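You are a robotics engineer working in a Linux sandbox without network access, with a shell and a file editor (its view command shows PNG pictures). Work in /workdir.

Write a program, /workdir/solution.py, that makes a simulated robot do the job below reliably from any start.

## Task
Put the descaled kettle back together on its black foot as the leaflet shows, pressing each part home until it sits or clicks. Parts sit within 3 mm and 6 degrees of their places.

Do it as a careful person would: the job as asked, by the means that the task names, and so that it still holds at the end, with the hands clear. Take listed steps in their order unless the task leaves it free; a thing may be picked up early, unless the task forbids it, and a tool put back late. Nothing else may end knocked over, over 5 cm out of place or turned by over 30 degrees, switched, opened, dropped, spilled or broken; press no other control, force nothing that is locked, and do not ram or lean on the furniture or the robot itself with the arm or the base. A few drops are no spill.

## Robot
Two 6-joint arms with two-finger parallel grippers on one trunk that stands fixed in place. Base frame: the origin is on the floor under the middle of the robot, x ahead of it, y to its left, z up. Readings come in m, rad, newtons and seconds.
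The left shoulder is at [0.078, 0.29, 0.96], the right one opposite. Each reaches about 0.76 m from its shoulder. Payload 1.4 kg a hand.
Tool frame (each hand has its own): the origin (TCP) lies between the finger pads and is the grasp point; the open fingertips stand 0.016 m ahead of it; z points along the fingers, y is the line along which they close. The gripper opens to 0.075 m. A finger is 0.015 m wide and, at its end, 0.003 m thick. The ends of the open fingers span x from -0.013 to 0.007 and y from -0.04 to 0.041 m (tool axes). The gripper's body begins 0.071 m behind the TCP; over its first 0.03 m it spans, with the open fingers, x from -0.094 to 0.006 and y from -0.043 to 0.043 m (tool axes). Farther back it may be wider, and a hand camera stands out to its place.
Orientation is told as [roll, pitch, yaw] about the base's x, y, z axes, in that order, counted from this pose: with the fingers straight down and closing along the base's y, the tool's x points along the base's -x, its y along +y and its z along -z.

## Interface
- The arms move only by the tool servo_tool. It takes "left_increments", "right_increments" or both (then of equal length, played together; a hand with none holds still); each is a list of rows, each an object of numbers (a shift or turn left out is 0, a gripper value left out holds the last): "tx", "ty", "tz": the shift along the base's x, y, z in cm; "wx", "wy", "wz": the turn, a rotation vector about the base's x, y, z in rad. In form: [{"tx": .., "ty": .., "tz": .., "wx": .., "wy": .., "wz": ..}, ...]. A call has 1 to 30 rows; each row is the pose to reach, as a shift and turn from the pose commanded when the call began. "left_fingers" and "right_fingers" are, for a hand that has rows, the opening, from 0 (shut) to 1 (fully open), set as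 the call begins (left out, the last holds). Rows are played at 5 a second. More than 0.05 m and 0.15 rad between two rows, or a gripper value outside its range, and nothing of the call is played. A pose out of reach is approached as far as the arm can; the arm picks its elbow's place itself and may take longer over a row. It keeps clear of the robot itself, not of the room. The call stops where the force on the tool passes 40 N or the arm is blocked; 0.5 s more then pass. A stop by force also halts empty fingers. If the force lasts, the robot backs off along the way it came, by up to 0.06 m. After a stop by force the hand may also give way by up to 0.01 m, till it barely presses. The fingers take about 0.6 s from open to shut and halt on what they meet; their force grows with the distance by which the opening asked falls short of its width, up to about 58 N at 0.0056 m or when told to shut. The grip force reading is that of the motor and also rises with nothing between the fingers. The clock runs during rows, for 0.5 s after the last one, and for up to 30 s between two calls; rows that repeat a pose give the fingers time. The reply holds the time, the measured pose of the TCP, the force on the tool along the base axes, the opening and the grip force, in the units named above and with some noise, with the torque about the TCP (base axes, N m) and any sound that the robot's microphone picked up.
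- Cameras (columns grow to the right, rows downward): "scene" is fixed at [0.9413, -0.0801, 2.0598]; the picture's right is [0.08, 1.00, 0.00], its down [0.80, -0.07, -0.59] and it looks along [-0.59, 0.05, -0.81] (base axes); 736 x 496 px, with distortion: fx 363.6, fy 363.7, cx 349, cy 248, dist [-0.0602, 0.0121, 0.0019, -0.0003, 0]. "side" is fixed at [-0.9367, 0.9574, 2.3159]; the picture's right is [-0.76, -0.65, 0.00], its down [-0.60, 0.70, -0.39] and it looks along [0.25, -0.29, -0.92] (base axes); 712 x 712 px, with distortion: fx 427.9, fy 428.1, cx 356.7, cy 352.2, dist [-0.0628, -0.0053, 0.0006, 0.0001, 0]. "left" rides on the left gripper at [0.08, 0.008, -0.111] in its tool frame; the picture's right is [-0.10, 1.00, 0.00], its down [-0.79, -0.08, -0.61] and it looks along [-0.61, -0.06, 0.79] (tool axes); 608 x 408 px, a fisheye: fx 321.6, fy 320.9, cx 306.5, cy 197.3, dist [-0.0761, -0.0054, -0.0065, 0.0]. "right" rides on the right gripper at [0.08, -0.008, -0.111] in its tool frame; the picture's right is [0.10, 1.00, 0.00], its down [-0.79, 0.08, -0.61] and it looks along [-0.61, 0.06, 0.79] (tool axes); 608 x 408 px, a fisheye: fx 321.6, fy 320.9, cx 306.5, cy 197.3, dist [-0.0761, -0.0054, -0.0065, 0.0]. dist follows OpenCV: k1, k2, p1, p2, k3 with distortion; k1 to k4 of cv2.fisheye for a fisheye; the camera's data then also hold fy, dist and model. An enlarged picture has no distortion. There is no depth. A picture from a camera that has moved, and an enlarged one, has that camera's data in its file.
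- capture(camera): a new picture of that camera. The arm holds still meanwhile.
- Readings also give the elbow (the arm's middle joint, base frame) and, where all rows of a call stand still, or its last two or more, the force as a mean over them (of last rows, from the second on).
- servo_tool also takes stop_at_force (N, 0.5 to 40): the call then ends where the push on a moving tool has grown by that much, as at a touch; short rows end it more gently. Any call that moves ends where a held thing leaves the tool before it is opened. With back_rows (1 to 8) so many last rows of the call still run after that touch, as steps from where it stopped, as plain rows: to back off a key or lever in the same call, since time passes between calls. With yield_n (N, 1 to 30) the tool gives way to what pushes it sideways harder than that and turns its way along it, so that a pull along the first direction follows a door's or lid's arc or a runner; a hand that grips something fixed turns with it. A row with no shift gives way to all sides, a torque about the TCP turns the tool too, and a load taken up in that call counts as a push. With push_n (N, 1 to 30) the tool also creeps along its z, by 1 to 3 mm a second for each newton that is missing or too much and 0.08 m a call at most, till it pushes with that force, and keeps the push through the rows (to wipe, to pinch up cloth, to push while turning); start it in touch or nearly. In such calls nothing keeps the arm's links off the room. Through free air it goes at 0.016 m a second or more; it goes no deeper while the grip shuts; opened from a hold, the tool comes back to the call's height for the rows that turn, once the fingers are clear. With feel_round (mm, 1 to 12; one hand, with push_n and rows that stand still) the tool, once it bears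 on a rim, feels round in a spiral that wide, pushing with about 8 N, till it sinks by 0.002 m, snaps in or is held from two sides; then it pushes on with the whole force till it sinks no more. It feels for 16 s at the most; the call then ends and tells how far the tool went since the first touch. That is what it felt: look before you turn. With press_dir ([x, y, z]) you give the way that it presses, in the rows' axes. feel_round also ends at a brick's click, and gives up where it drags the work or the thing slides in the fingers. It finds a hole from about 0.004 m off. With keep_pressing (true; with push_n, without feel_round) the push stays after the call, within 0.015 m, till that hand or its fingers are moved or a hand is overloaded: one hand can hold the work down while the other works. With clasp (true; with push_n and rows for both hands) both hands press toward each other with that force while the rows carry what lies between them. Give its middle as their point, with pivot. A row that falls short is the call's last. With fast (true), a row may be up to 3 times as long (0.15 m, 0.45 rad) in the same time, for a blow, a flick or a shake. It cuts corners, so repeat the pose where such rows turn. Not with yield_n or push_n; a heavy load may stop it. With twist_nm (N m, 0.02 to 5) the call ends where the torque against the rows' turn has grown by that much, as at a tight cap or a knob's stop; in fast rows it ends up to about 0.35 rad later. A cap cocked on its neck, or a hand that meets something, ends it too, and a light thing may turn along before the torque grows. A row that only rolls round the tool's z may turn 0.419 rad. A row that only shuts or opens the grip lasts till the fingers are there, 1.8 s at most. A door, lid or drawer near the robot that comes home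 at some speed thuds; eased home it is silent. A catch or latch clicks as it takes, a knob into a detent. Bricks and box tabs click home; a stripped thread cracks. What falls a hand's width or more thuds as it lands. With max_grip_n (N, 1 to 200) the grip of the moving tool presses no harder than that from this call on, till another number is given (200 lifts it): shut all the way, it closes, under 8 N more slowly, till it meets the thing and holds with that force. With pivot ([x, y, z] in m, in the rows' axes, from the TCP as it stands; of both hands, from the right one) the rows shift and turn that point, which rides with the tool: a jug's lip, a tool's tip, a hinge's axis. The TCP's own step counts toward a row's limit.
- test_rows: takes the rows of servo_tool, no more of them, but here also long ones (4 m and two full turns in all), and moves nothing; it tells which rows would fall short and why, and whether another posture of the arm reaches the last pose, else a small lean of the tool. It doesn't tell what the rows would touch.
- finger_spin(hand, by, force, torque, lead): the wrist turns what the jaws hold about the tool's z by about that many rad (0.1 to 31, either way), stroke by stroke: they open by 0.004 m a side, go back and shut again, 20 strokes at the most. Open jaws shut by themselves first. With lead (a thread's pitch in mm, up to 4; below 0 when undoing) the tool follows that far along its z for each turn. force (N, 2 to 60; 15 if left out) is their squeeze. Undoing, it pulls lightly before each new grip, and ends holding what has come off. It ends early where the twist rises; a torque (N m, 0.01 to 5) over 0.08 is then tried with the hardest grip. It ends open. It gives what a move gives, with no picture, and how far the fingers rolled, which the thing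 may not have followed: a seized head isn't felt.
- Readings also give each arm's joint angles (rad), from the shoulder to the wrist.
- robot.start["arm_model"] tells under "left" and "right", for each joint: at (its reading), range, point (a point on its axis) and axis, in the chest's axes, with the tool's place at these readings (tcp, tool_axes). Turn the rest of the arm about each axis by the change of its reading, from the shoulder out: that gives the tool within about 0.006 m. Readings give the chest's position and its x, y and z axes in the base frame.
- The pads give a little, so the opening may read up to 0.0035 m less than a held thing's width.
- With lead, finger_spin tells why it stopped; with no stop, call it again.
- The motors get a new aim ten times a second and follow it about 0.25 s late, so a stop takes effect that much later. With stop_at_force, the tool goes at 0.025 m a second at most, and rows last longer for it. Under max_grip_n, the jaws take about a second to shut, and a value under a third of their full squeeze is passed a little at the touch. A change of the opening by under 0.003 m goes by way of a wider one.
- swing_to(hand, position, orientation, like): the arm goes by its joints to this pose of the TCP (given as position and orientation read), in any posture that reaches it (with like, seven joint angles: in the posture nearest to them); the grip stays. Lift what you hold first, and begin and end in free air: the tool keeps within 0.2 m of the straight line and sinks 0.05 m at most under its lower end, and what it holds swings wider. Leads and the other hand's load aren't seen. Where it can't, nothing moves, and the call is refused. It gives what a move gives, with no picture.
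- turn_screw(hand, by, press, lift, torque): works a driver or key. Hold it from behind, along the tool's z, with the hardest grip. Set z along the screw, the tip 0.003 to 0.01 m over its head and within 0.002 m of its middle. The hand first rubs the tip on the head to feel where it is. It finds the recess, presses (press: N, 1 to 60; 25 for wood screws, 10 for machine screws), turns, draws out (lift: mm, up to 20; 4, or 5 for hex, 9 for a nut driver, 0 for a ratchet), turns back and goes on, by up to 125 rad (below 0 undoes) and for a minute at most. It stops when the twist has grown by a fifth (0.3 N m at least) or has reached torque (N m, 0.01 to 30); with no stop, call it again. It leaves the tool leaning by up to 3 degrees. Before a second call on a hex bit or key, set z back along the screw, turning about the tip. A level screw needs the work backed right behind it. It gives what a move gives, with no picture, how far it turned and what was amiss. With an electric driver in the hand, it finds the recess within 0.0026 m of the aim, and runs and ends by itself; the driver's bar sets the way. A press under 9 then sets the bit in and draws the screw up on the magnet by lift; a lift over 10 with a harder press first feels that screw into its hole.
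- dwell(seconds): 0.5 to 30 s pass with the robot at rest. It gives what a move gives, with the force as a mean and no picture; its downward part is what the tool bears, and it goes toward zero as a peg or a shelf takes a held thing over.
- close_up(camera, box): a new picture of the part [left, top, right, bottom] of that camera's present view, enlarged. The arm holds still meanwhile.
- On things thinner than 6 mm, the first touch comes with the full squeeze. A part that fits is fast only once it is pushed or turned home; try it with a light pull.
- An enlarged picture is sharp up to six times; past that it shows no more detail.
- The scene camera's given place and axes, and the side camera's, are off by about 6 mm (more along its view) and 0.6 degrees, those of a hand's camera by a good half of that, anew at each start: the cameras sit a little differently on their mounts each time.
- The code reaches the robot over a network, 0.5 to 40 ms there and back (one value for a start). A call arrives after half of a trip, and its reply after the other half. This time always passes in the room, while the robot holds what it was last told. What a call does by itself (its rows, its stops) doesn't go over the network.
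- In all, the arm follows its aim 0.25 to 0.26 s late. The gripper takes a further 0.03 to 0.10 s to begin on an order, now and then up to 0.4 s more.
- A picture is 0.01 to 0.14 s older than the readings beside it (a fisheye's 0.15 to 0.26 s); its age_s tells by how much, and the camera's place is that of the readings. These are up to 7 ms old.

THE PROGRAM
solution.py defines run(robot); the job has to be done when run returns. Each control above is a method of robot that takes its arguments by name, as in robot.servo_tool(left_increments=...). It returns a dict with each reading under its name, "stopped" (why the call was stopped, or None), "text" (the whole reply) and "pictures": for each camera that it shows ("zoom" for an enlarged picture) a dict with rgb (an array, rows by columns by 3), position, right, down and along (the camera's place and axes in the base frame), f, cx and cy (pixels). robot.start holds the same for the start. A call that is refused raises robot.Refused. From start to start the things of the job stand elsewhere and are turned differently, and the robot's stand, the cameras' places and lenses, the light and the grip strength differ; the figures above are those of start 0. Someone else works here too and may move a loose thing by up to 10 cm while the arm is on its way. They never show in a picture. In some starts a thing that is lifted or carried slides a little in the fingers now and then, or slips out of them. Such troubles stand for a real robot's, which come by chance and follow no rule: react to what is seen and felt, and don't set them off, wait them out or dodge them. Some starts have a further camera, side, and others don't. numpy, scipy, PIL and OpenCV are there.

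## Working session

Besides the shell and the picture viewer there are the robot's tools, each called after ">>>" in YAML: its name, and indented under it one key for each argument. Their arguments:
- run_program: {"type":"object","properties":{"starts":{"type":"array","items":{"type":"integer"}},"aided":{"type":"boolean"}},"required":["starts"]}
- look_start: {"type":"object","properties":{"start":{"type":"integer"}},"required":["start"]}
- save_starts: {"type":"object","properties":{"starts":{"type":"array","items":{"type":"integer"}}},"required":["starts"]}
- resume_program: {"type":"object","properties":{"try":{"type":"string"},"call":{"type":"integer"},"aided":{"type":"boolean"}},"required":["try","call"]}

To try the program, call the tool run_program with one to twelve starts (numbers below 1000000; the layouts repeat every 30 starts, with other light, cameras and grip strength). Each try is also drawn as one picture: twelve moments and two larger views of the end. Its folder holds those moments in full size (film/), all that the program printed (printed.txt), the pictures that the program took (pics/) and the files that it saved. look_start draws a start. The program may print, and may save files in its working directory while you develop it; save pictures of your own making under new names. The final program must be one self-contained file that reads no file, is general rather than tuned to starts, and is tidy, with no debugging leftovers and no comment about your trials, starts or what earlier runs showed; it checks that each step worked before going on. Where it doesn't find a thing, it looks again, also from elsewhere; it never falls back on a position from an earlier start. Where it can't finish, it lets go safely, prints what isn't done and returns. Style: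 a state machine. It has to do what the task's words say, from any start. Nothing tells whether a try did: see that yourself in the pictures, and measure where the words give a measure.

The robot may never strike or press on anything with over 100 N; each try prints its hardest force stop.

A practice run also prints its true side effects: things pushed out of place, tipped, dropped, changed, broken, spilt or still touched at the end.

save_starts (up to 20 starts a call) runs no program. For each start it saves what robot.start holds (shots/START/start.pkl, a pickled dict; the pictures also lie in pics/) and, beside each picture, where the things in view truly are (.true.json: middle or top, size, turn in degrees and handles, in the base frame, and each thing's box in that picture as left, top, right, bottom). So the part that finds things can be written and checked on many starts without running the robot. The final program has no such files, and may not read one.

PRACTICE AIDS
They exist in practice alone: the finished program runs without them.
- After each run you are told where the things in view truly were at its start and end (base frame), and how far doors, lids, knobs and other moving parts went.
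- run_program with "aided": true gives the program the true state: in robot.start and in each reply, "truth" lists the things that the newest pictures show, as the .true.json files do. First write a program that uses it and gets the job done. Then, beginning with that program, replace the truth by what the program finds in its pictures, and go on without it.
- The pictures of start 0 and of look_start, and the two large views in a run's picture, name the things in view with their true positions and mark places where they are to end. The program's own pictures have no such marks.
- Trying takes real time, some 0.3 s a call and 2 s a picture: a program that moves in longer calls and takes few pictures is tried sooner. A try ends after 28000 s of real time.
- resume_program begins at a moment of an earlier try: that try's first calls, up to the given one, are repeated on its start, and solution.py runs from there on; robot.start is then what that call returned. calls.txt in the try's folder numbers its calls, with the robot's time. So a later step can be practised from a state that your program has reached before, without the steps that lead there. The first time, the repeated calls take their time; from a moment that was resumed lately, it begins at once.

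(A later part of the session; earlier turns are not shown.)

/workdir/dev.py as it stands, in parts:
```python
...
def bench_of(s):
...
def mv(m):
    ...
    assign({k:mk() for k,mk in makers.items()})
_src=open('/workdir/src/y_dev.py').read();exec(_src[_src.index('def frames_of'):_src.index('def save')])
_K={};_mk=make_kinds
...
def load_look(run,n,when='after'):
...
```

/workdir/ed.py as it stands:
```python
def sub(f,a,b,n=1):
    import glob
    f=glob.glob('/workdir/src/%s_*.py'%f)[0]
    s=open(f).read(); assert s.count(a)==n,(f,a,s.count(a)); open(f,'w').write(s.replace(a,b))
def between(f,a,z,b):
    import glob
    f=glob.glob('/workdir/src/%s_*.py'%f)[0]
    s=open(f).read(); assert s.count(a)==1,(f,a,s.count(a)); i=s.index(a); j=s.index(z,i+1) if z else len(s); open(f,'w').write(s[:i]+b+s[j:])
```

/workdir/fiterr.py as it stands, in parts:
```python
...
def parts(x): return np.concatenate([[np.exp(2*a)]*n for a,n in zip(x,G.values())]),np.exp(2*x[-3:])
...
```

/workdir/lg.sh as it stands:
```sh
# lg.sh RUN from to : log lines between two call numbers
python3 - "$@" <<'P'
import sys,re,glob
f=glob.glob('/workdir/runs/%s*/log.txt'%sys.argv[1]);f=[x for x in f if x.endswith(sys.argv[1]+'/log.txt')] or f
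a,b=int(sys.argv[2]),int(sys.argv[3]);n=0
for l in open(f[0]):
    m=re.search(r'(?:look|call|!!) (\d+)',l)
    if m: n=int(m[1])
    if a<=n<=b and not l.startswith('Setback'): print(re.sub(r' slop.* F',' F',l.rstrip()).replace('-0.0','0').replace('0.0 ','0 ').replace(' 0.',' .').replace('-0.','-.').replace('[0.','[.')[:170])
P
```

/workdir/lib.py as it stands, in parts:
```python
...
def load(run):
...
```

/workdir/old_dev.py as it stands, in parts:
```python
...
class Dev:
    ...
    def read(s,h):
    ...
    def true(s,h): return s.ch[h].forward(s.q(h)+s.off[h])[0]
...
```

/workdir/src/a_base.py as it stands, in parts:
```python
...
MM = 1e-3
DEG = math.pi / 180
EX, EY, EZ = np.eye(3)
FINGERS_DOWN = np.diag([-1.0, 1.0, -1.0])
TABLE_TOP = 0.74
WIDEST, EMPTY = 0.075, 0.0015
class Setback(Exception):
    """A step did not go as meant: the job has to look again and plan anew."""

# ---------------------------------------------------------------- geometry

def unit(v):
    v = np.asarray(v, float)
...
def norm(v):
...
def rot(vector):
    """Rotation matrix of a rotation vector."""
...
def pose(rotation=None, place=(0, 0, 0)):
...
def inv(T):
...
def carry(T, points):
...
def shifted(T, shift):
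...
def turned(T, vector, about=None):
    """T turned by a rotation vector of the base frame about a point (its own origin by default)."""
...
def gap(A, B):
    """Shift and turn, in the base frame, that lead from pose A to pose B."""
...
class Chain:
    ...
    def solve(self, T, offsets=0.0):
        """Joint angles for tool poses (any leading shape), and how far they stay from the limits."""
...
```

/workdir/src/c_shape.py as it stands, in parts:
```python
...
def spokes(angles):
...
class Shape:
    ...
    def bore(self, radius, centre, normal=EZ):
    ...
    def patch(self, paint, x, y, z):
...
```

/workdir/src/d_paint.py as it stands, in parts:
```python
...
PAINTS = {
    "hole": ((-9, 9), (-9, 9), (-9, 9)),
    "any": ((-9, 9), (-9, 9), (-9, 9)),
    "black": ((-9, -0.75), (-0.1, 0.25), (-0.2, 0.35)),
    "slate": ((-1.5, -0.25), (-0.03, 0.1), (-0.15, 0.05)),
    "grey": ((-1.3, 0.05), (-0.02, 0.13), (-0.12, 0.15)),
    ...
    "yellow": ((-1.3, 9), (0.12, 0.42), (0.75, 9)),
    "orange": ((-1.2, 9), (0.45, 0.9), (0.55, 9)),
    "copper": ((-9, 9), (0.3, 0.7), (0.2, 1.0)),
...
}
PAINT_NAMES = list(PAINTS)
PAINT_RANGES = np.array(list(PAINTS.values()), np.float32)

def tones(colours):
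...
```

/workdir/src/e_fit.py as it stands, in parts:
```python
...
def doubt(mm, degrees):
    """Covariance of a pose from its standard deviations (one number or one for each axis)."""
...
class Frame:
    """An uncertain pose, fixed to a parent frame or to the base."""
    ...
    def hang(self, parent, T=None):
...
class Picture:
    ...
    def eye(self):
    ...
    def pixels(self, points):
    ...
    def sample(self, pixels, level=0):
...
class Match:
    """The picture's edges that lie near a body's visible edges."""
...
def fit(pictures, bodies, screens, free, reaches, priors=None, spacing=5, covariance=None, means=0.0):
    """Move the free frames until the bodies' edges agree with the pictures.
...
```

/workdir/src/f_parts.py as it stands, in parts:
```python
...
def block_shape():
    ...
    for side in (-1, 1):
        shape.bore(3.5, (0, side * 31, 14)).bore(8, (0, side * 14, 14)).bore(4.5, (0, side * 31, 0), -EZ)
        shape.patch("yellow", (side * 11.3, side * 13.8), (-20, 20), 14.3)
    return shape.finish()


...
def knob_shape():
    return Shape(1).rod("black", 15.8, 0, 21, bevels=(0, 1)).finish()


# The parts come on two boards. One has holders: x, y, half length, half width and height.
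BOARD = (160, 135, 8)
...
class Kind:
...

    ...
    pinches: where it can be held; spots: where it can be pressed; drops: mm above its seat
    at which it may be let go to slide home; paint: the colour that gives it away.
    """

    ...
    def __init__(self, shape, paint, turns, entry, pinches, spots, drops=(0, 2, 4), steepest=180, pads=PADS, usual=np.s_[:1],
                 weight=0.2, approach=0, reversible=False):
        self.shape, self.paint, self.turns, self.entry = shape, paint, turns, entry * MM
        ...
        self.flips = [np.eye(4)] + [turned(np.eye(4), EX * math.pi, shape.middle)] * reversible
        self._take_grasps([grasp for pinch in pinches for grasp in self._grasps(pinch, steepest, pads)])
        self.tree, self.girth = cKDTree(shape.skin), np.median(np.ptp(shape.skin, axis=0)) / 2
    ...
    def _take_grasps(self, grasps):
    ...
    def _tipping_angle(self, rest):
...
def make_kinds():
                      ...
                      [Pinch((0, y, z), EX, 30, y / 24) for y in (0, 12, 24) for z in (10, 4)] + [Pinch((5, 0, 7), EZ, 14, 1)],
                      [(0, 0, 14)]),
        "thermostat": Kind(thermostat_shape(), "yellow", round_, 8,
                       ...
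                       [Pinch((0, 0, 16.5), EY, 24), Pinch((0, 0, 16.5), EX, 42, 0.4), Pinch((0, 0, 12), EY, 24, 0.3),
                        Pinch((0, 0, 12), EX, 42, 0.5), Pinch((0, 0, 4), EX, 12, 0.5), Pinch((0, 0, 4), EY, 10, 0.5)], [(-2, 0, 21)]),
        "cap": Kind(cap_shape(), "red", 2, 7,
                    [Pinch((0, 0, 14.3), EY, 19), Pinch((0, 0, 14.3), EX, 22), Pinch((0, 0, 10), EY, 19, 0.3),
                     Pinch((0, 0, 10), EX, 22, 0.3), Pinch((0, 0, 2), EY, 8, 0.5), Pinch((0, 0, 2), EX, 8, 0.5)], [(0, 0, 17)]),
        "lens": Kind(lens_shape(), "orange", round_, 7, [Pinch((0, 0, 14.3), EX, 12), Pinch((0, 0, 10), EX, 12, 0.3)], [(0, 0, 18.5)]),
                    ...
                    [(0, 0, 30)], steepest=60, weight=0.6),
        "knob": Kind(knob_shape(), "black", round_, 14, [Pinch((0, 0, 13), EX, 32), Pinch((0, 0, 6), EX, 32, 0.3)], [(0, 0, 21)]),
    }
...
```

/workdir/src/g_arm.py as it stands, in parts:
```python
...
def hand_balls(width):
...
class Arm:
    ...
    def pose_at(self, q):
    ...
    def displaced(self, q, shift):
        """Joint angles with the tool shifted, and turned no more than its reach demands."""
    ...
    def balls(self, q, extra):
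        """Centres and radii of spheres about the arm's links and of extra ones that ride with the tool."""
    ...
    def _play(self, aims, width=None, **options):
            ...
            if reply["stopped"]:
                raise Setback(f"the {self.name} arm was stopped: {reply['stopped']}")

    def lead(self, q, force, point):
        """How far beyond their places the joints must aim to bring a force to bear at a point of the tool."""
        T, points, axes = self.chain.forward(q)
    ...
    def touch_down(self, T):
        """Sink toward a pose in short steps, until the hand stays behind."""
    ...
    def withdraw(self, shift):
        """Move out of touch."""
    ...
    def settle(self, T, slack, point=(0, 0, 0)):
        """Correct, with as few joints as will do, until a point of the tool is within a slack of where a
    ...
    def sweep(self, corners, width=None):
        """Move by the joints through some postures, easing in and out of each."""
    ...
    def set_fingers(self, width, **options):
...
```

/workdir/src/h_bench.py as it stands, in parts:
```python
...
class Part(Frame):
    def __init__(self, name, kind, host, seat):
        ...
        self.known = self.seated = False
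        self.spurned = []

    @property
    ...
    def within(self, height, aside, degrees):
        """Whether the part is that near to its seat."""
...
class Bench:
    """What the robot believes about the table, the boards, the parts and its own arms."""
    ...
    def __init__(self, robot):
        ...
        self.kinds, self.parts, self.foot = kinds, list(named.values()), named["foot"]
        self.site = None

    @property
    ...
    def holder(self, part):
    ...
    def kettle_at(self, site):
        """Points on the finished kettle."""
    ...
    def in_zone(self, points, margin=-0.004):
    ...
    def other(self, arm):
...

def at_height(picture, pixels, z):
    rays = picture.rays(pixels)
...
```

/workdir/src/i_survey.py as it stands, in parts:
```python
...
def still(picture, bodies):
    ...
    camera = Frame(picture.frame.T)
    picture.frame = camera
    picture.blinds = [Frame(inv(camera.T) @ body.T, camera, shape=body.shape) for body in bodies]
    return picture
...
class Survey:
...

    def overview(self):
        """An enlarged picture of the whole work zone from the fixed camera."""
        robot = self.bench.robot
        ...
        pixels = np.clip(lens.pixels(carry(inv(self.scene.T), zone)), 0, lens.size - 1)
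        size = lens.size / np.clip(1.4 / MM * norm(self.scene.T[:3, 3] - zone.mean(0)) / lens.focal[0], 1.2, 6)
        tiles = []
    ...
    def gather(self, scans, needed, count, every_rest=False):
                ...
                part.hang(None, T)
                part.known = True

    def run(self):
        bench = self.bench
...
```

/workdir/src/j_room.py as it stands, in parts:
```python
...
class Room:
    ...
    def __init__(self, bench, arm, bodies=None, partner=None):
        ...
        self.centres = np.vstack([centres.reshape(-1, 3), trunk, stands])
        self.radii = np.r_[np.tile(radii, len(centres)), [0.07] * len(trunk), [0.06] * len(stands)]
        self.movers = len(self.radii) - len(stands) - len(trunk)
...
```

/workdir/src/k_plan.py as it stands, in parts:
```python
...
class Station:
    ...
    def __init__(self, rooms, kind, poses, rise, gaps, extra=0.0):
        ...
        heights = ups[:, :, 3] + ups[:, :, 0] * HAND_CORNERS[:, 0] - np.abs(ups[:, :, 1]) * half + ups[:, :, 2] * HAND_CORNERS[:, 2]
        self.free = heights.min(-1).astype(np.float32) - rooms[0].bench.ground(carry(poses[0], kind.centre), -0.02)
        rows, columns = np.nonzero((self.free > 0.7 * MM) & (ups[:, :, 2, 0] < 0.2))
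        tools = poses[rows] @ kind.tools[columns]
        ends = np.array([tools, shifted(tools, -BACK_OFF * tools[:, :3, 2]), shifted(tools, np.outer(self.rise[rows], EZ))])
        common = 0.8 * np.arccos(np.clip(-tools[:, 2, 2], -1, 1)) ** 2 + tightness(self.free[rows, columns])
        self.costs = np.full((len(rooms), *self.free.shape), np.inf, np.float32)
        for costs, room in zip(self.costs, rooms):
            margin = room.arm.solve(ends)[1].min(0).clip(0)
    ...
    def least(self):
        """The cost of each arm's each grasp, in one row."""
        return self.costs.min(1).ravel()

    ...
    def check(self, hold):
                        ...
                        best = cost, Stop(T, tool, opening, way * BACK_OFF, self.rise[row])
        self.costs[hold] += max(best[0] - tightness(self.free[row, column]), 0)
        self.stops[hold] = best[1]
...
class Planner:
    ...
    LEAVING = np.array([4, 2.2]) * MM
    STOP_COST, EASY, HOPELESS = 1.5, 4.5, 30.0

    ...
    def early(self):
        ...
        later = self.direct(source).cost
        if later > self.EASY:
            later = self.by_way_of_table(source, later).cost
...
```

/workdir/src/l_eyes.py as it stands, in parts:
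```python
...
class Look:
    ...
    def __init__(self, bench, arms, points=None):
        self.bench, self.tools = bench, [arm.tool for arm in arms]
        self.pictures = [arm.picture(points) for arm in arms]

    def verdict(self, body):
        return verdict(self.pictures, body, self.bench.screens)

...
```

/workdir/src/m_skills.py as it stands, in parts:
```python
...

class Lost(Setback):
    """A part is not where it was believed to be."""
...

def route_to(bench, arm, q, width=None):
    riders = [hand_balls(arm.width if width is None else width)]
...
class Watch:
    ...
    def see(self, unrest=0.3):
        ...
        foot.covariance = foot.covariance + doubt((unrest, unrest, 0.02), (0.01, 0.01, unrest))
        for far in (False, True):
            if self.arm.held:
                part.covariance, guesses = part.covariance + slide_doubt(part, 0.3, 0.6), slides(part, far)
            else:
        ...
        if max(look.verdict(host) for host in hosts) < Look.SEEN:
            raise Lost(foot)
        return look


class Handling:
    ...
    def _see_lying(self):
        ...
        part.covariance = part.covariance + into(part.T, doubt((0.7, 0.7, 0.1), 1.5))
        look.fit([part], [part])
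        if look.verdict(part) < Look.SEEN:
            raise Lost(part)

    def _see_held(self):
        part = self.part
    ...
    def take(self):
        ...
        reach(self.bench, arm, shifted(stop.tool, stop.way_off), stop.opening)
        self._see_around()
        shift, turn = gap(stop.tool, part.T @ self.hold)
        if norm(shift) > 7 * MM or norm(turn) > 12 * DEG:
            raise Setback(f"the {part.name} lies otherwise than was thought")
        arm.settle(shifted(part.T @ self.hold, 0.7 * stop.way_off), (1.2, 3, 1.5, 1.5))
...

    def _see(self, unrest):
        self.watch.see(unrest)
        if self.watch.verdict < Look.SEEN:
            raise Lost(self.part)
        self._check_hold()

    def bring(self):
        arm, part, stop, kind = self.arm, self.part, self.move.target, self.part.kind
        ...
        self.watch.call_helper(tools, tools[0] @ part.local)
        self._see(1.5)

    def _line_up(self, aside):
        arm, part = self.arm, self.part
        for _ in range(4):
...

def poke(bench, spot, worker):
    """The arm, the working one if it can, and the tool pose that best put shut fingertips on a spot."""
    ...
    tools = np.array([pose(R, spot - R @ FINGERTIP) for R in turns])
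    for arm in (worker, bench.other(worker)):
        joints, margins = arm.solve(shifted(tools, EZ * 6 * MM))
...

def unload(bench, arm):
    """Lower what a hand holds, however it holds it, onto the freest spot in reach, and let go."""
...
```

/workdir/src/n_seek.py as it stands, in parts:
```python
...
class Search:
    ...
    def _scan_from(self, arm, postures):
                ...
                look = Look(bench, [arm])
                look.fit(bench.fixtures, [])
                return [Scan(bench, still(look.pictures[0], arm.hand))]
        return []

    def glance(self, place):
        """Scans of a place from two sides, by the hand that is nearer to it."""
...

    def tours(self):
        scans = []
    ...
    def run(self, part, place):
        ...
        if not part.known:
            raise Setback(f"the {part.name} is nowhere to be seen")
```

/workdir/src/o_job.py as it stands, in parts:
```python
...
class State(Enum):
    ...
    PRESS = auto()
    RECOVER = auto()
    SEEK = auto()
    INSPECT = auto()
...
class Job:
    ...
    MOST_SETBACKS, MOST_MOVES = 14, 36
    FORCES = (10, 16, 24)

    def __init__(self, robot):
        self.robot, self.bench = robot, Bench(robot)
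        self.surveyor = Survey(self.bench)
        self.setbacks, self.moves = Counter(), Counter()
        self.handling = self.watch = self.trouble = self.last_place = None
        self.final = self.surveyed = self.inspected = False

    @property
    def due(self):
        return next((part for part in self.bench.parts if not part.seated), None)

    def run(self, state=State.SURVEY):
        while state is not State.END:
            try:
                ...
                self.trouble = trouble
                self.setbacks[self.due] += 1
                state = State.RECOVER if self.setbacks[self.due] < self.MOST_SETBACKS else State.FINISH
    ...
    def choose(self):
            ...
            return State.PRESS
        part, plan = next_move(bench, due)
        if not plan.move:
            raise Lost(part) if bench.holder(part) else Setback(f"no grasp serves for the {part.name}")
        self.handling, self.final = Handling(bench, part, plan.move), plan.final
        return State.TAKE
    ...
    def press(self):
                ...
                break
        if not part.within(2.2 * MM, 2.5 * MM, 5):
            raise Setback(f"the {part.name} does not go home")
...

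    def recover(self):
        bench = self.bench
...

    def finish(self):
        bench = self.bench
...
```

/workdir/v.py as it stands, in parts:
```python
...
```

View /tmp/a.png

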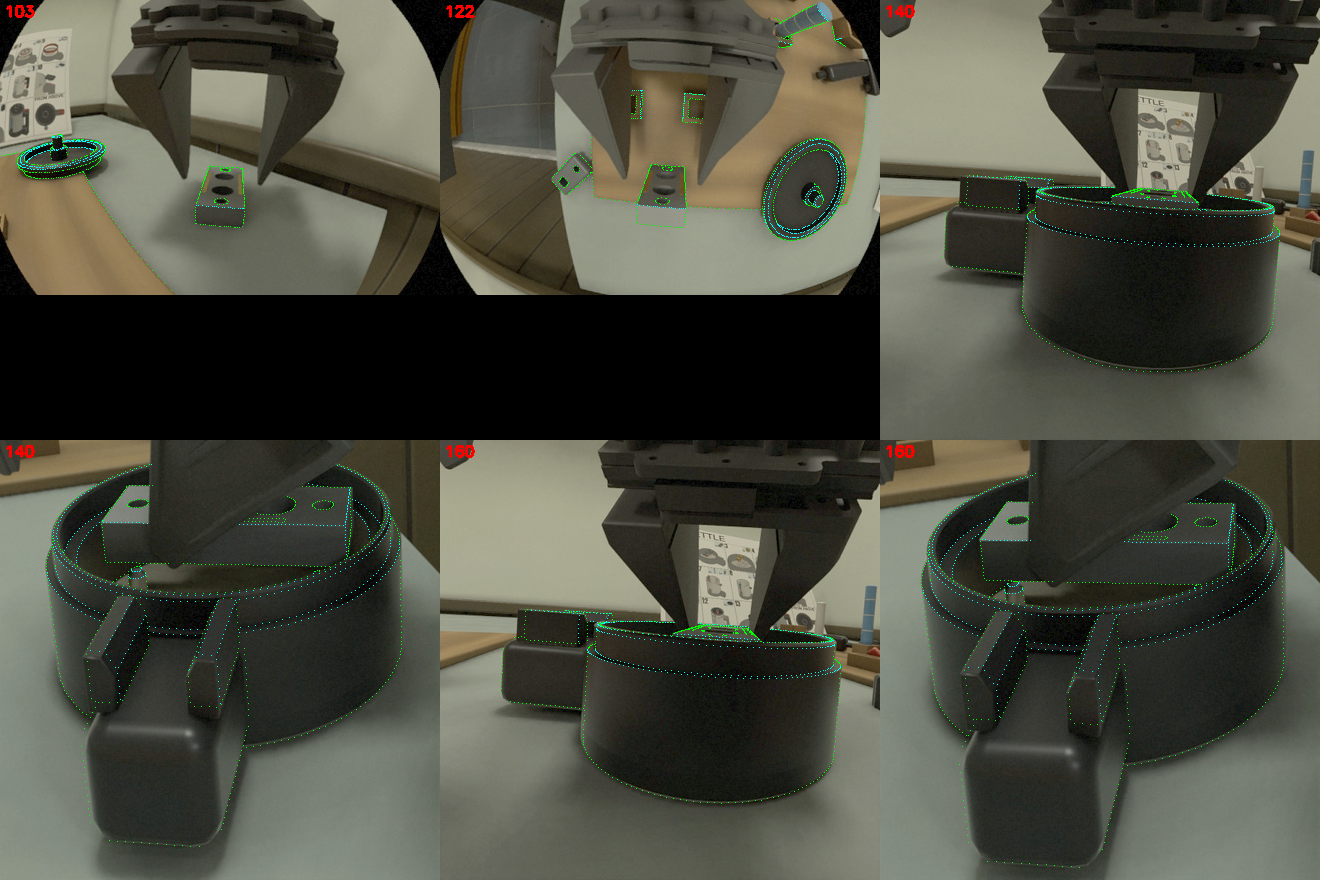

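```bash
cd /workdir && python3 - <<'P'
from ed import *
sub('a','''

# ---------------------------------------------------------------- geometry''','''

class Crowded(Setback):
    """The arms are too near to each other."""


class Missing(Setback):
    """A whole search has not turned up a part."""


class Lost(Setback):
    """A part is not where it was believed to be."""

    def __init__(self, part):
        super().__init__(f"the {part.name} is not where it was thought to be")
        self.part = part


# ---------------------------------------------------------------- geometry''')
between('m','class Lost','def route_to','')
sub('g','''was stopped: {reply['stopped']}")
''','''was stopped: {reply['stopped']}")
            if "meet the other arm" in reply["text"]:
                raise Crowded(f"the {self.name} arm is hindered by the other")
''')
sub('h','        self.site = None\n','        self.site, self.elbow_room = None, 0.022\n')
sub('h','        self.spurned = []\n','        self.spurned, self.last_sight = [], (np.eye(4), 0.0)\n')
sub('j','np.r_[np.tile(radii, len(centres)), ','np.r_[np.tile(radii, len(centres)) + bench.elbow_room, ')
sub('l','''        self.pictures = [arm.picture(points) for arm in arms]
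''','''        self.pictures = [arm.picture(points) for arm in arms]
        for picture in self.pictures:
            picture.shade = SHADE
''')
sub('d','''PAINT_NAMES = list(PAINTS)
''','''SHADE = 0.7
PAINT_NAMES = list(PAINTS)
''')
sub('i','''    picture.frame = camera
''','''    picture.frame, picture.shade = camera, 0.0
''')
sub('k','STOP_COST, EASY, HOPELESS = 1.5, 4.5, 30.0','STOP_COST, EASY, HARD, HOPELESS = 1.5, 3.0, 4.5, 30.0')
sub('k','later > self.EASY','later > self.HARD',2)
sub('k','''        self.free = heights.min(-1).astype(np.float32) - rooms[0].bench.ground(carry(poses[0], kind.centre), -0.02)
        rows, columns = np.nonzero((self.free > 0.7 * MM) & (ups[:, :, 2, 0] < 0.2))
''','''        free = heights.min(-1) - rooms[0].bench.ground(carry(poses[0], kind.centre), -0.02)
        rows, columns = np.nonzero((free > 0.7 * MM) & (ups[:, :, 2, 0] < 0.2))
''')
sub('k','''        common = 0.8 * np.arccos(np.clip(-tools[:, 2, 2], -1, 1)) ** 2 + tightness(self.free[rows, columns])
        self.costs = np.full((len(rooms), *self.free.shape), np.inf, np.float32)
''','''        self.cramp = tightness(free.clip(0)).astype(np.float16)
        common = 0.8 * np.arccos(np.clip(-tools[:, 2, 2], -1, 1)) ** 2 + self.cramp[rows, columns]
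        self.costs = np.full((len(rooms), *free.shape), np.inf, np.float16)
''')
sub('k','return self.costs.min(1).ravel()','return self.costs.astype(np.float32).min(1).ravel()')
sub('k','max(best[0] - tightness(self.free[row, column]), 0)','max(best[0] - self.cramp[row, column], 0)')
P
cat > /tmp/t.py <<'P'
exec(open('/workdir/dev.py').read())
b=bench_of(5);b.site=choose_site(b);p=b.parts[8];print(p.T, carry(inv(b.rack.T),p.middle))
for q in b.parts[:8]: q.hang(q.host,q.goal if q.host else b.site);q.seated=True
P=Planner(b,p);print(np.isfinite(P.source.costs).sum((1,2)))
m=best_move(P.source,P.source,30);print(mv(m), m and m.grasp.point)
for r in p.kind.rests: print(r[2,:3], p.kind._tipping_angle(r)/DEG)
P
python3 /tmp/t.py; /usr/bin/time -f %MkB python3 /tmp/p.py 0 3 5
```

```text
[[ 0.11  0.93  0.34  0.6 ]
 [-0.39  0.36 -0.85 -0.13]
 [-0.92 -0.04  0.4   0.74]
 [ 0.    0.    0.    1.  ]] [0.1  0.27 0.01]
[ 0 22]
NONE None
[0. 0. 1.] 0.9614660431806741
[1. 0. 0.] 78.26421701827263
[-0.92  0.    0.39] 36.65536307405885
[-0.68 -0.73  0.  ] 25.083386934176747
[-0.68  0.73  0.  ] 25.083386934176726
[0. 1. 0.] 1.5782526517454918
[ 0. -1.  0.] 1.5782526517454918
[-0.  0. -1.] 9.083226716698986bash: /usr/bin/time: No such file or directory
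```

```bash
cd /workdir && cat tools.py | head -60; ls shots; python3 - <<'P'
import json,glob
d=json.load(open(glob.glob('/workdir/shots/5/pics/*scene.true.json')[0]))
print(d if len(str(d))<600 else str(d)[:900])
P
```

```text
import json,glob,pickle,numpy as np,cv2
def truth(s):
    out={}
    best=[]
    for f in glob.glob(f'shots/{s}/pics/*.true.json'):
        for t in json.load(open(f))['things']:
            k=(t['name'],tuple(t['centre']))
            out[k]=t
    return list(out.values())
def tile(ims,cols,size=None):
    ims=[cv2.imread(i) if isinstance(i,str) else i for i in ims]
    if size is None: size=(ims[0].shape[1],ims[0].shape[0])
    o=[]
    for i in ims:
        s=min(size[0]/i.shape[1],size[1]/i.shape[0])
        j=cv2.resize(i,None,fx=s,fy=s,interpolation=cv2.INTER_AREA if s<1 else cv2.INTER_CUBIC)[:size[1],:size[0]]
        k=np.zeros((size[1],size[0],3),np.uint8);k[:j.shape[0],:j.shape[1]]=j;o.append(k)
    while len(o)%cols:o.append(np.zeros_like(o[0]))
    return np.vstack([np.hstack(o[i:i+cols]) for i in range(0,len(o),cols)])
def gam(f,g=0.65):
    i=cv2.imread(f) if isinstance(f,str) else f
    return ((i/255.)**g*255).astype(np.uint8)
def zs(run,ns,cols,size=(500,500),g=0.65,flip=True,out='/tmp/a.png'):
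    ims=[gam(glob.glob(f'runs/{run}/pics/{n:03d}_*.png')[0],g) for n in ns]
    if flip: ims=[i[::-1,::-1] for i in ims]
    cv2.imwrite(out,tile(ims,cols,size))
def zs(run,ns,cols,size=(500,500),g=0.65,flip=True,out='/tmp/a.png'):
    log=pickle.load(open(f'runs/{run}/log.pkl','rb'))
    ims=[gam(list(log[n][2]['pictures'].values())[0]['rgb'][:,:,::-1],g) for n in ns]
    if flip: ims=[i[::-1,::-1] for i in ims]
    cv2.imwrite(out,tile(ims,cols,size))
def plot(series,size=(300,260),title=''):
    im=np.full((size[1],size[0],3),255,np.uint8)
    A=np.vstack([np.c_[x,y] for x,y in series]);lo,hi=A.min(0),A.max(0)+1e-9
    cols=[(200,0,0),(0,0,220),(0,150,0),(0,0,0),(200,0,200),(0,160,200)]
    f=lambda p:np.c_[10+(p[:,0]-lo[0])/(hi[0]-lo[0])*(size[0]-20),size[1]-20-(p[:,1]-lo[1])/(hi[1]-lo[1])*(size[1]-40)].astype(np.int32)
    z=f(np.zeros((1,2)))[0];cv2.line(im,(0,z[1]),(size[0],z[1]),(200,200,200));cv2.line(im,(z[0],0),(z[0],size[1]),(200,200,200))
    for (x,y),c in zip(series,cols):
        p=f(np.c_[x,y]);cv2.polylines(im,[p],False,c,1,cv2.LINE_AA)
        for q in p: cv2.circle(im,tuple(map(int,q)),2,c,-1)
    cv2.putText(im,title,(5,12),0,.4,(0,0,0));cv2.putText(im,'x %.3g..%.3g y %.3g..%.3g'%(lo[0],hi[0],lo[1],hi[1]),(5,size[1]-5),0,.4,(0,0,0))
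    return im
0
1
10
11
12
13
14
15
16
17
18
19
2
3
4
5
6
7
8
9
{'time_s': 0.0, 'things': [{'name': 'kettle foot', 'centre': [0.458, -0.137, 0.765], 'size': [0.158, 0.115, 0.05], 'yaw': 25.0, 'tilt': 0, 'foot_top_z': [0.74, 0.79], 'box': [168, 232, 203, 259]}, {'name': 'control block', 'centre': [0.342, -0.462, 0.752], 'size': [0.03, 0.078, 0.014], 'yaw': -173.0, 'tilt': 16, 'foot_top_z': [0.74, 0.764], 'box': [188, 201, 200, 211]}, {'name': 'heating plate', 'centre': [0.391, 0.087, 0.761], 'size': [0.103, 0.103, 0.026], 'yaw': -81.0, 'tilt': 0, 'foot_top_z': [0.748, 0.774], 'box': [202, 263, 228, 282]}, {'name': 'seal ring', 'centre': [0.411, 0.29, 0.757], 'size': [0.103, 0.103, 0.018], 'yaw': -142.0, 'tilt': 0, 'foot_top_z': [0.748, 0.766], 'box': [210, 293, 239, 317]}, {'name': 'limescale filter', 'centre': [0.611, -0.15, 0.744], 'size': [0.02, 0.034, 0.05], 'yaw': -68.0, 'tilt': 67, 'foot_top_z': [0.725, 0.763], 'box': [142, 253, 157, 264]}, {'na
```

```bash
cd /workdir && python3 - <<'P'
from tools import *
N={'kettle foot':'foot','control block':'block','heating plate':'plate','seal ring':'seal','limescale filter':'filter','steam pipe':'pipe','water gauge':'gauge','thermostat':'th','steel jug':'jug','kettle handle':'handle','switch block':'switch','pilot lens':'lens','rocker cap':'cap','dished lid':'lid','lid knob':'knob'}
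for s in range(20):
    print(s,' '.join('%s:%d'%(N.get(t['name'],t['name']),t['tilt'])+('(%.2f,%.2f)'%tuple(t['centre'][:2]) if t['name'] in('limescale filter',) else '') for t in truth(s) if t.get('tilt',0)>3 and t['name'] in N))
P
python3 /tmp/p.py 0 3 5
```

```text
0 seal:8 filter:67(0.40,-0.54) handle:95
1 plate:6 filter:67(0.40,-0.25) handle:89
2 seal:6 filter:67(0.32,0.03) jug:7 handle:89 lid:8
3 seal:8 filter:67(0.64,-0.08) handle:89 knob:21
4 block:11 filter:67(0.44,-0.46) handle:89 lid:8
5 block:16 filter:67(0.61,-0.15) handle:94 switch:48
6 seal:7 filter:90(0.33,-0.37) th:90 handle:88 knob:22
7 block:11 plate:8 filter:67(0.48,-0.18) handle:89 lid:6
8 plate:9 seal:8 filter:67(0.42,-0.38) handle:89
9 seal:7 filter:67(0.33,-0.04) jug:6 handle:89 lid:6
10 plate:5 filter:67(0.23,0.03) handle:89 knob:23
11 block:7 plate:5 filter:67(0.37,-0.19) handle:89 lid:6
12 filter:67(0.42,0.02) th:90 jug:7 handle:89
13 seal:8 filter:67(0.28,-0.05) jug:5 handle:88 lid:7
14 filter:67(0.29,-0.58) handle:96 lid:6
15 filter:67(0.37,-0.11) handle:100
16 plate:5 filter:67(0.46,-0.42) handle:88
17 filter:67(0.45,-0.06) jug:5 handle:89
18 block:13 filter:67(0.48,0.01) jug:7 handle:83
19 plate:7 filter:67(0.54,-0.48) handle:94
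0 site [ 0.4  -0.02] 68; plate>[0.6  0.35]/0(2.9 0s) l0.6[27/7 27/7]; filter>[ 0.4  -0.56]/67(4.0 3s) r0.3[9/7 10/7] 18s
3 site [ 0.4  -0.02] 68; switch>[0.46 0.24]/0(3.7 4s) l0.4[9/7 10/7]; handle>[ 0.49 -0.35]/88(4.7 10s) r0.5[2/7 2/7]; filter>[ 0.38 -0.12]/67(4.9 4s) r1.1[33/7 34/7] 29s
5 site [ 0.4  -0.02] 68; plate>[0.51 0.17]/0(2.3 0s) l0.3[10/7 10/7]; limescale filter NONE at [ 0.6  -0.13  0.74] up [-0.92 -0.04  0.4 ] 9s; handle>[0.49 0.27]/88(8.1 4s) l2.0[38/7 40/7]; handle l4.3[18/7 70/4] 49s
```

```bash
cd /workdir && head -8 runs/019_start1/log.txt | cut -c1-200; python3 v.py 019_start1 108 114 129 160 cols=3 size=440 bare=True
```

```text
   [1] 
  search control block 1 0.52 (array([ 0.44, -0.54,  0.74]), array([ 0.01, -0.  ,  1.  ])) call 12
  search control block 15 0.46 (array([ 0.44, -0.54,  0.74]), array([0.01, 0.  , 1.  ])) call 52
== CHOOSE foot  call 52  t 96 cpu 22
heating plate l0.3[6/7 0/7] pinch [ 0.  0. 18.] pad [-1.  0.  7.] from [0.41 0.11 0.75] to [0.52 0.21 0.75] rise 22 call 52
  look 56 0.80 0.68 0.49 free d [-0.3 0.2 -0.1] [-0.3 -0.5 -0.1] slop [0.9 1.2 -0.1] F 0.5
  look 60 0.72 free d [-0.0 -0.1 -0.0] [-0.3 0.1 0.0] slop [0.9 1.2 -0.2] F 3.0
  grip 17.3 force 30
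```

View /tmp/a.png

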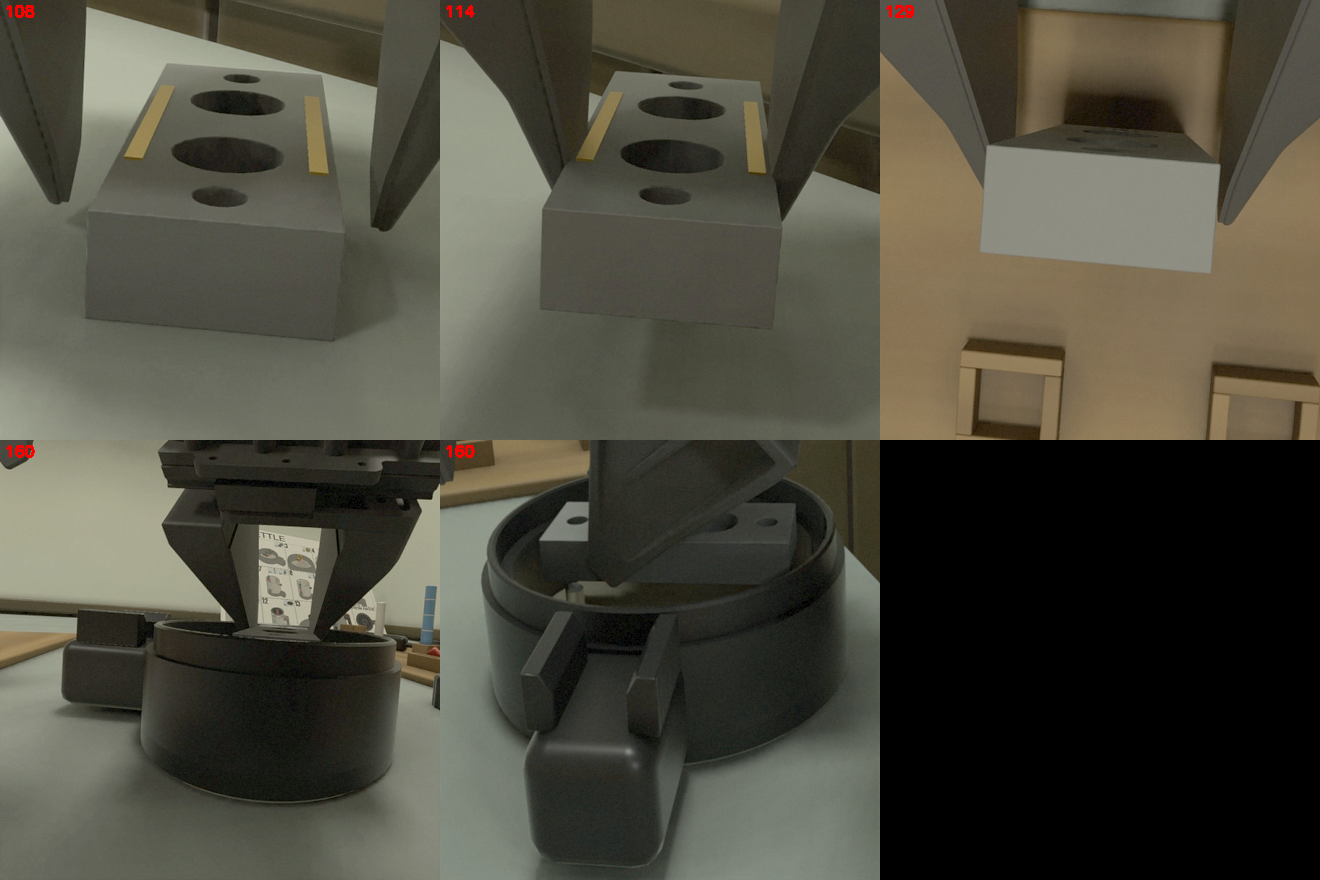

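```bash
cd /workdir && python3 - <<'P'
from ed import *
sub('f','''.bore(4.5, (0, side * 31, 0), -EZ)
''','''
        shape.bore(3.5, (0, side * 31, 0), -EZ).bore(8, (0, side * 14, 0), -EZ)
''')
sub('f','bevels=(0, 1)).finish()\n\n\n# The parts','bevels=(0, 1)).bore(7.5, (0, 0, 0), -EZ).finish()\n\n\n# The parts')
sub('f','''    at which it may be let go to slide home; paint: the colour that gives it away.
''','''    at which it may be let go to slide home; paint: the colour that gives it away; twin: a turn
    (degrees) after which only details tell it from what it was.
''')
sub('f','reversible=False):','reversible=False, twin=None):')
sub('f','''        self._take_grasps([grasp for pinch''','''        self.twin = twin and turned(np.eye(4), np.multiply(twin, DEG), shape.middle)
        self._take_grasps([grasp for pinch''')
sub('f','[(0, 0, 14)]),','[(0, 0, 14)], twin=(180, 0, 0)),')
sub('f','[(-2, 0, 21)]),','\n                       [(-2, 0, 21)], twin=(0, 0, 180)),')
sub('f','[(0, 0, 17)]),','\n                    [(0, 0, 17)], twin=(0, 0, 90)),')
sub('f','0.3)], [(0, 0, 21)]),','0.3)],\n                     [(0, 0, 21)], twin=(180, 0, 0)),')
sub('h','''def at_height(''','''def settle_twins(pictures, part, screens):
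    """Turn a part to the pose that looks much the same, if the details speak for that one; tells whether they did."""
    if part.kind.twin is None:
        return False
    screens, evidence = [screen for screen in screens if screen is not part], []
    for T in (part.T, part.T @ part.kind.twin):
        body = Frame(T, None, doubt(1, 1.5), part.shape)
        matches, _ = fit(pictures, [body], screens, [body], (2, 1, 1), spacing=3)
        evidence.append(sum(found - 0.3 * length for length, found in map(Match.support, matches)) * (1 + 0.03 * T[2, 2]))
    if evidence[1] > evidence[0]:
        part.hang(part.parent, body.T)
    return evidence[1] > evidence[0]


def at_height(''')
sub('i','''                part.known = True
''','''                part.known = True
                settle_twins([scan.picture for scan in scans], part, self.bench.fixtures)
''')
P
sed -i 's/ *$//' src/*.py
cat > /tmp/t.py <<'P'
exec(open('/workdir/dev.py').read())
for run,n in (('019_start1',103),('019_start1',108),('019_start1',114),('019_start1',160),('019_start1',122),('019_start0',98),('019_start0',102),('019_start0',134)):
    b,pics,bodies=load_look(run,n);p=bodies[0];o=[]
    for q in pics:q.shade=.7
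    sc=[s for s in b.screens if s is not p]
    for T in (p.T,p.T@p.kind.twin):
        body=Frame(T,None,doubt(1,1.5),p.shape);m,_=fit(pics,[body],sc,[body],(2,1,1),spacing=3)
        o.append('up%.0f v%.2f e%.0f'%(T[2,2],verdict(pics,body,sc),sum(f-.3*l for l,f in map(Match.support,m))))
        if T[2,2]>.9:
            c=pics[-1].sample(pics[-1].pixels(carry(body.T,[(.0125,0,.0143),(-.0125,0,.0143),(.008,.026,.014)])))/pics[-1].white;o.append(str(np.array(tones(c)).T).replace('\n',''))
    print(run,n,*o)
P
python3 /tmp/t.py
```

```text
019_start1 103 up-1 v0.61 e150 up1 v0.62 e205 [[-0.66  0.26  0.68] [-0.59  0.25  0.55] [-0.64  0.02 -0.01]]
019_start1 108 up-1 v0.77 e1064 up1 v0.73 e1217 [[-0.4   0.24  0.51] [-0.35  0.24  0.55] [-0.54  0.04  0.04]]
019_start1 114 up-1 v0.80 e1027 up1 v0.76 e1182 [[-0.49  0.24  0.51] [-0.52  0.24  0.54] [-0.76  0.04  0.06]]
019_start1 160 up1 v0.55 e393 [[-1.94  0.11  0.1 ] [-1.79  0.03  0.06] [-2.05  0.01  0.11]] up-1 v0.62 e436
019_start1 122 up-0 v0.50 e101 up0 v0.55 e162
019_start0 98 up1 v0.74 e388 [[-0.51  0.29  1.03] [-0.55  0.26  1.04] [ 0.03  0.03 -0.07]] up-1 v0.66 e225
019_start0 102 up1 v0.84 e1712 [[-0.91  0.3   1.47] [-0.74  0.29  1.3 ] [-0.12  0.03 -0.07]] up-1 v0.79 e1108
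019_start0 134 up1 v0.86 e1194 [[-0.54  0.26  0.84] [-0.73  0.25  0.71] [-1.97  0.    0.12]] up-1 v0.80 e696
```

```bash
cd /workdir && python3 - <<'P'
from ed import *
sub('d','''    "orange":''','''    "brass": ((-1.3, 9), (0.12, 0.42), (0.45, 9)),
    "orange":''')
sub('f','shape.patch("yellow"','shape.patch("brass"')
sub('h','(1 + 0.03 * T[2, 2])','(1 + 0.05 * T[2, 2])')
# watch
sub('m','''        for far in (False, True):
            if self.arm.held:
''','''        before = part.local, part.covariance
        for far in (False, True):
            if self.arm.held:
''')
sub('m','''            raise Lost(foot)
        return look
''','''            raise Lost(foot)
        if self.verdict < Look.SEEN:
            part.local, part.covariance = before
''')
sub('m','''        look.fit([part], [part])
        if look.verdict(part) < Look.SEEN:
            raise Lost(part)
''','''        look.fit([part], [part])
        if look.verdict(part) < Look.SEEN:
            raise Lost(part)
        return look
''')
sub('m','''        self._see_around()
        shift, turn = gap(stop.tool''','''        self._see_around()
        if part.kind.twin is not None:
            settle_twins(self._see_lying().pictures, part, self.bench.screens)
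        shift, turn = gap(stop.tool''')
between('m','    def _see(self, unrest):','    def bring','''    def _see(self, unrest):
        self.watch.see(unrest)
        self._check_hold()

''')
sub('m','''        self._see(1.5)
''','''        self._see(1.5)
        if self.watch.verdict < Look.SEEN:
            raise Lost(part)
''')
between('m','def poke(','    for arm in (worker','''def fingertip_poses(spot, leans):
    """Tool poses, upright or at some leans (degrees), that put the shut fingertips on a spot."""
    tilts = [np.zeros(3)] + [way * lean * DEG for lean in leans for way in spokes(np.arange(8) * math.pi / 4)]
    turns = [rot(tilt) @ rot(EZ * yaw) @ FINGERS_DOWN for tilt in tilts for yaw in np.arange(0, 360, 15) * DEG]
    return np.array([pose(R, spot - R @ FINGERTIP) for R in turns])


def poke(bench, spot, worker):
    """The arm, the working one if it can, and the tool pose that best press on a spot."""
    tools = fingertip_poses(spot, (12, 25))
''')
between('m','def unload(','','''def nudge(bench, part, length=0.035):
    """Shove a part that no grasp can take toward where it lies freer and in easier reach."""
    skin, others = carry(part.T, part.shape.skin), [body for body in bench.lying if body is not part]
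    middle = np.r_[carry(part.T, part.kind.centre)[:2], bench.ground(skin).max() + 5 * MM]
    rooms, choices = {}, []
    for arm in bench.arms:
        rooms[arm] = [Room(bench, arm, bodies, [bench.other(arm).parked]) for bodies in (others + [part], others)]
        for way in spokes(np.arange(12) * math.pi / 6):
            moved = skin[::4] + way * length
            if bench.in_zone(moved, 0.01).all() and bench.ground(moved).max() < middle[2]:
                cost = abs(norm((moved.mean(0) - arm.chain.points[0])[:2]) - 0.38) - min(rooms[arm][1].coarse.query(moved)[0].min(), 0.03)
                tools = fingertip_poses(middle + way * (((skin - middle) @ way).min() - 0.01), (20, 35, 50))
                joints, margins = arm.solve(np.array([shifted(tools, way * step) for step in np.linspace(0, length + 0.01, 4)]))
                choices += [(cost + 0.03 * tools[i, 2, 2], arm, joints[:, i]) for i in np.flatnonzero(margins.min(0) > 0.07)]
    for _, arm, path in sorted(choices, key=lambda choice: choice[0]):
        if all(room.clearance(q, hand_balls(0.0)).min() > 2 * MM for room, q in zip(rooms[arm], (path[:1], path))):
            park(bench, bench.other(arm))
            travel(bench, arm, arm.displaced(path[0], EZ * HOVER), 0.0)
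            Look(bench, [arm]).fit(bench.fixtures, [])
            arm.settle(arm.pose_at(path[0]), (2, 1, 3, 3), FINGERTIP)
            arm.bear(arm.pose_at(path[-1]), 0, FINGERTIP, 6 * MM)
            arm.sweep([path[-2], arm.displaced(path[-2], EZ * 0.04)])
            return
    raise Setback(f"the {part.name} can be neither taken nor shoved")


def unload(bench, arm):
    """Put down, by feel, a part that may hang anyhow in the fingers."""
    part, move = arm.held, Planner(bench, arm.held).aside().move
    if move:
        T = move.target.tool
    else:
        spots = np.array(list(itertools.product(np.arange(0.3, 0.5, 0.02), arm.side * np.arange(0.1, 0.5, 0.02), [0.0])))
        spots = spots[bench.in_zone(spots, part.shape.radius + 0.02)]
        spot = spots[cKDTree(Room(bench, arm).coarse.data[:, :2]).query(spots[:, :2])[0].argmax()]
        T = pose(FINGERS_DOWN, spot + EZ * (bench.ground(spot) + FINGERTIP[2] + 3 * MM))
    hang = np.linalg.norm(carry(part.local, part.shape.skin), axis=1).max()
    lowest, highest = TABLE_TOP + hang + 0.02, TABLE_TOP + hang + 0.19
    for q, height in ((arm.q, highest), (arm.solve(T)[0], highest), (arm.solve(T)[0], lowest)):
        travel(bench, arm, arm.displaced(q, EZ * max(height - arm.pose_at(q)[2, 3], 0.01)))
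    arm.touch_down(T)
    part.hang(None)
    arm.held = None
    arm.set_fingers(arm.width + 0.012)
    arm.withdraw(-0.04 * arm.tool.T[:3, 2])
''')
# search
sub('n','''                look.fit(bench.fixtures, [])
''','''                look.fit(bench.fixtures, [])
                self._try_seat(look)
''')
sub('n','''    def glance(''','''    def _try_seat(self, look):
        """See whether the part that is due has come to sit in its place."""
        part = self.bench.due
        if part and not part.known and part.host in self.bench.known:
            body = Frame(part.goal, None, doubt((1, 1, 4), 3), part.shape)
            look.fit([body], [body])
            if look.verdict(body) > Survey.SURE:
                part.hang(part.host, body.T)
                part.known = True

    def glance(''')
sub('n','raise Setback(f"the {part.name} is nowhere','raise Missing(f"the {part.name} is nowhere')
sub('n','''    def tours(self):''','''    def check_table(self):
        """Make sure that the fixed camera still shows each loose part as it did before, where no arm hides it."""
        bench, picture = self.bench, self.survey.overview(0.5)
        picture.shade = SHADE
        centres, radii = map(np.concatenate, zip(*[arm.balls(arm.q, ROUGH_HAND) for arm in bench.arms]))
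        for part in bench.lying:
            apart = np.linalg.norm(np.cross(centres - part.middle, unit(picture.eye - part.middle)), axis=1) - radii
            if not part.seated and apart.min() > part.shape.radius:
                (place, before), now = part.last_sight, verdict([picture], part, bench.fixtures)
                if norm(place - part.middle) > 4 * MM:
                    part.last_sight = part.middle, now
                elif now < 0.5 * before - 0.08:
                    part.last_sight = part.middle, now
                    raise Lost(part)

    def tours(self):''')
sub('h','(np.eye(4), 0.0)','(np.zeros(3), 0.0)')
sub('h','''    @property
    def known(self):''','''    @property
    def due(self):
        return next((part for part in self.parts if not part.seated), None)

    @property
    def known(self):''')
sub('i','''    def overview(self):
        """An enlarged picture of the whole work zone from the fixed camera."""''','''    def overview(self, detail=1.4):
        """A picture of the whole work zone from the fixed camera, enlarged to so many pixels to the millimetre."""''')
sub('i','np.clip(1.4 / MM *','np.clip(detail / MM *')
# job
between('o','    @property\n    def due','    def run','')
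s=open('src/o_job.py').read().replace('self.due','self.bench.due').replace('bench, due = self.bench, self.bench.due','bench, due = self.bench, self.bench.due');open('src/o_job.py','w').write(s)
sub('o','''    RECOVER = auto()
''','''    NUDGE = auto()
    RECOVER = auto()
''')
sub('o','self.trouble = self.last_place = None','self.trouble = self.lost = None')
sub('o','''                self.setbacks[self.bench.due] += 1
''','''                self.setbacks[self.bench.due] += 5 if isinstance(trouble, Missing) else 1
''')
sub('o','''        part, plan = next_move(bench, due)
        if not plan.move:
            raise Lost(part) if bench.holder(part) else Setback(f"no grasp serves for the {part.name}")
''','''        if not any(arm.held for arm in bench.arms):
            Search(self.surveyor).check_table()
        part, plan = next_move(bench, due)
        if not plan.move and bench.holder(part):
            raise Lost(part)
        if not plan.move:
            return State.NUDGE
''')
between('o','    def recover(self):','    def finish','''    def nudge(self):
        self.lost = self.bench.due
        nudge(self.bench, self.lost)
        return State.SEEK

    def recover(self):
        bench = self.bench
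        if not self.surveyed:
            return State.SURVEY
        if isinstance(self.trouble, Lost):
            self.lost = self.trouble.part
        if isinstance(self.trouble, Crowded):
            bench.elbow_room += 0.012
        for arm in bench.arms:
            if arm.held:
                arm.set_fingers(0.0)
            if arm.held and arm.width < EMPTY:
                self.lost, arm.held = arm.held, None
                self.lost.hang(None, shifted(self.lost.T, -EZ * bench.lift_of(self.lost.shape, self.lost.T)))
        for arm in bench.arms:
            if not arm.held:
                park(bench, arm)
        return State.SEEK if self.lost else State.CHOOSE

    def seek(self):
        bench, part, place = self.bench, self.lost, None
        for arm in bench.arms:
            if arm.held:
                unload(bench, arm)
        if part:
            part.hang(None)
            part.known, self.lost, place = False, None, part.middle
        Search(self.surveyor).run(part or (bench.due if bench.foot.known else bench.foot), place)
        return State.CHOOSE

    def inspect(self):
        """Look at the finished kettle from two sides; what does not sit any more is due again."""
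        bench = self.bench
        self.inspected = True
        outer = [part for part in bench.parts if part.kind.name in self.OUTER]
        for arm, sights in zip(bench.arms, ("switch", "gauge")):
            park(bench, bench.other(arm))
            part = next(part for part in outer if part.kind.name == sights)
            Watch(bench, bench.other(arm), part).call_helper([bench.other(arm).tool.T], part.T)
            look = Look(bench, [arm], bench.kettle_at(bench.site))
            for part in outer:
                part.covariance = part.covariance + doubt(1, 1)
            look.fit(outer, outer)
            for part in outer[1:]:
                if colour_score(look.pictures[0], part, bench.screens)[1] > 0.4:
                    part.seated &= look.verdict(part) > Look.SEEN and part.within(*self.HOME)
        return State.CHOOSE

''')
sub('o','''    FORCES = (10, 16, 24)
''','''    FORCES = (10, 16, 24)
    # How far from its seat a part may be in height, sideways and in degrees.
    HOME = (2.2 * MM, 2.5 * MM, 5)
    OUTER = "foot jug gauge handle switch cap lens lid knob".split()
''')
sub('o','part.within(2.2 * MM, 2.5 * MM, 5)','part.within(*self.HOME)')
s=open('src/y_dev.py').read().replace('j.due','j.bench.due')
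s+='''
_verdict = verdict
def check_table(s, _f=Search.check_table):
    o = []
    def v(pics, p, sc): x = _verdict(pics, p, sc); o.append('%s %.0f/%.0f' % (p.kind.name[:4], 100 * x, 100 * p.last_sight[1])); return x
    globals()['verdict'] = v
    try: _f(s)
    finally: globals()['verdict'] = _verdict; print('  table', ' '.join(o))
Search.check_table = check_table
def start_number(robot):
    for f in glob.glob('/workdir/shots/*/start.pkl'):
        if np.allclose(pickle.load(open(f, 'rb'))['pictures']['scene']['position'], robot.start['pictures']['scene']['position'], atol=1e-3): return int(f.split('/')[-2])
def only(job, names):
    b = job.bench; keep = [p for p in b.parts if p.kind.name in names.split()]
    b.parts = keep + [p for p in b.parts if p not in keep]
    Bench.due = property(lambda s: next((p for p in keep if not p.seated), None))
    job.inspected = True
'''
open('src/y_dev.py','w').write(s)
P
sed -i "s/and not l.startswith('Setback')/and not l.startswith(('Setback','  table'))/" lg.sh
cat > /tmp/t.py <<'P'
exec(open('/workdir/dev.py').read())
b=bench_of(5);b.site=choose_site(b);p=b.parts[8]
for q in b.parts[:8]: q.hang(q.host,q.goal if q.host else b.site);q.seated=True
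class Stop_(Exception):pass
def park(b,a):pass
def travel(b,a,q,w):
    f=sys._getframe(1).f_locals;print(a.name,a.pose_at(f['path'][0]),a.pose_at(f['path'][-1])[:3,3]);raise Stop_
t=time.time()
try:nudge(b,p)
except Stop_:pass
print(time.time()-t)
P
python3 /tmp/t.py; python3 - <<'P'
import pickle
a=pickle.load(open('/workdir/shots/1/start.pkl','rb'));b=pickle.load(open('/workdir/runs/019_start1/start.pkl','rb'))
print(a['pictures']['scene']['position'],b['pictures']['scene']['position'])
P
```

```text
right [[ 0.    0.94  0.34  0.63]
 [ 1.   -0.   -0.   -0.12]
 [ 0.    0.34 -0.94  0.76]
 [ 0.    0.    0.    1.  ]] [ 0.6  -0.16  0.76]
0.5611119270324707
[0.9874 1.2857 2.0793] [0.9874 1.2857 2.0793]
```

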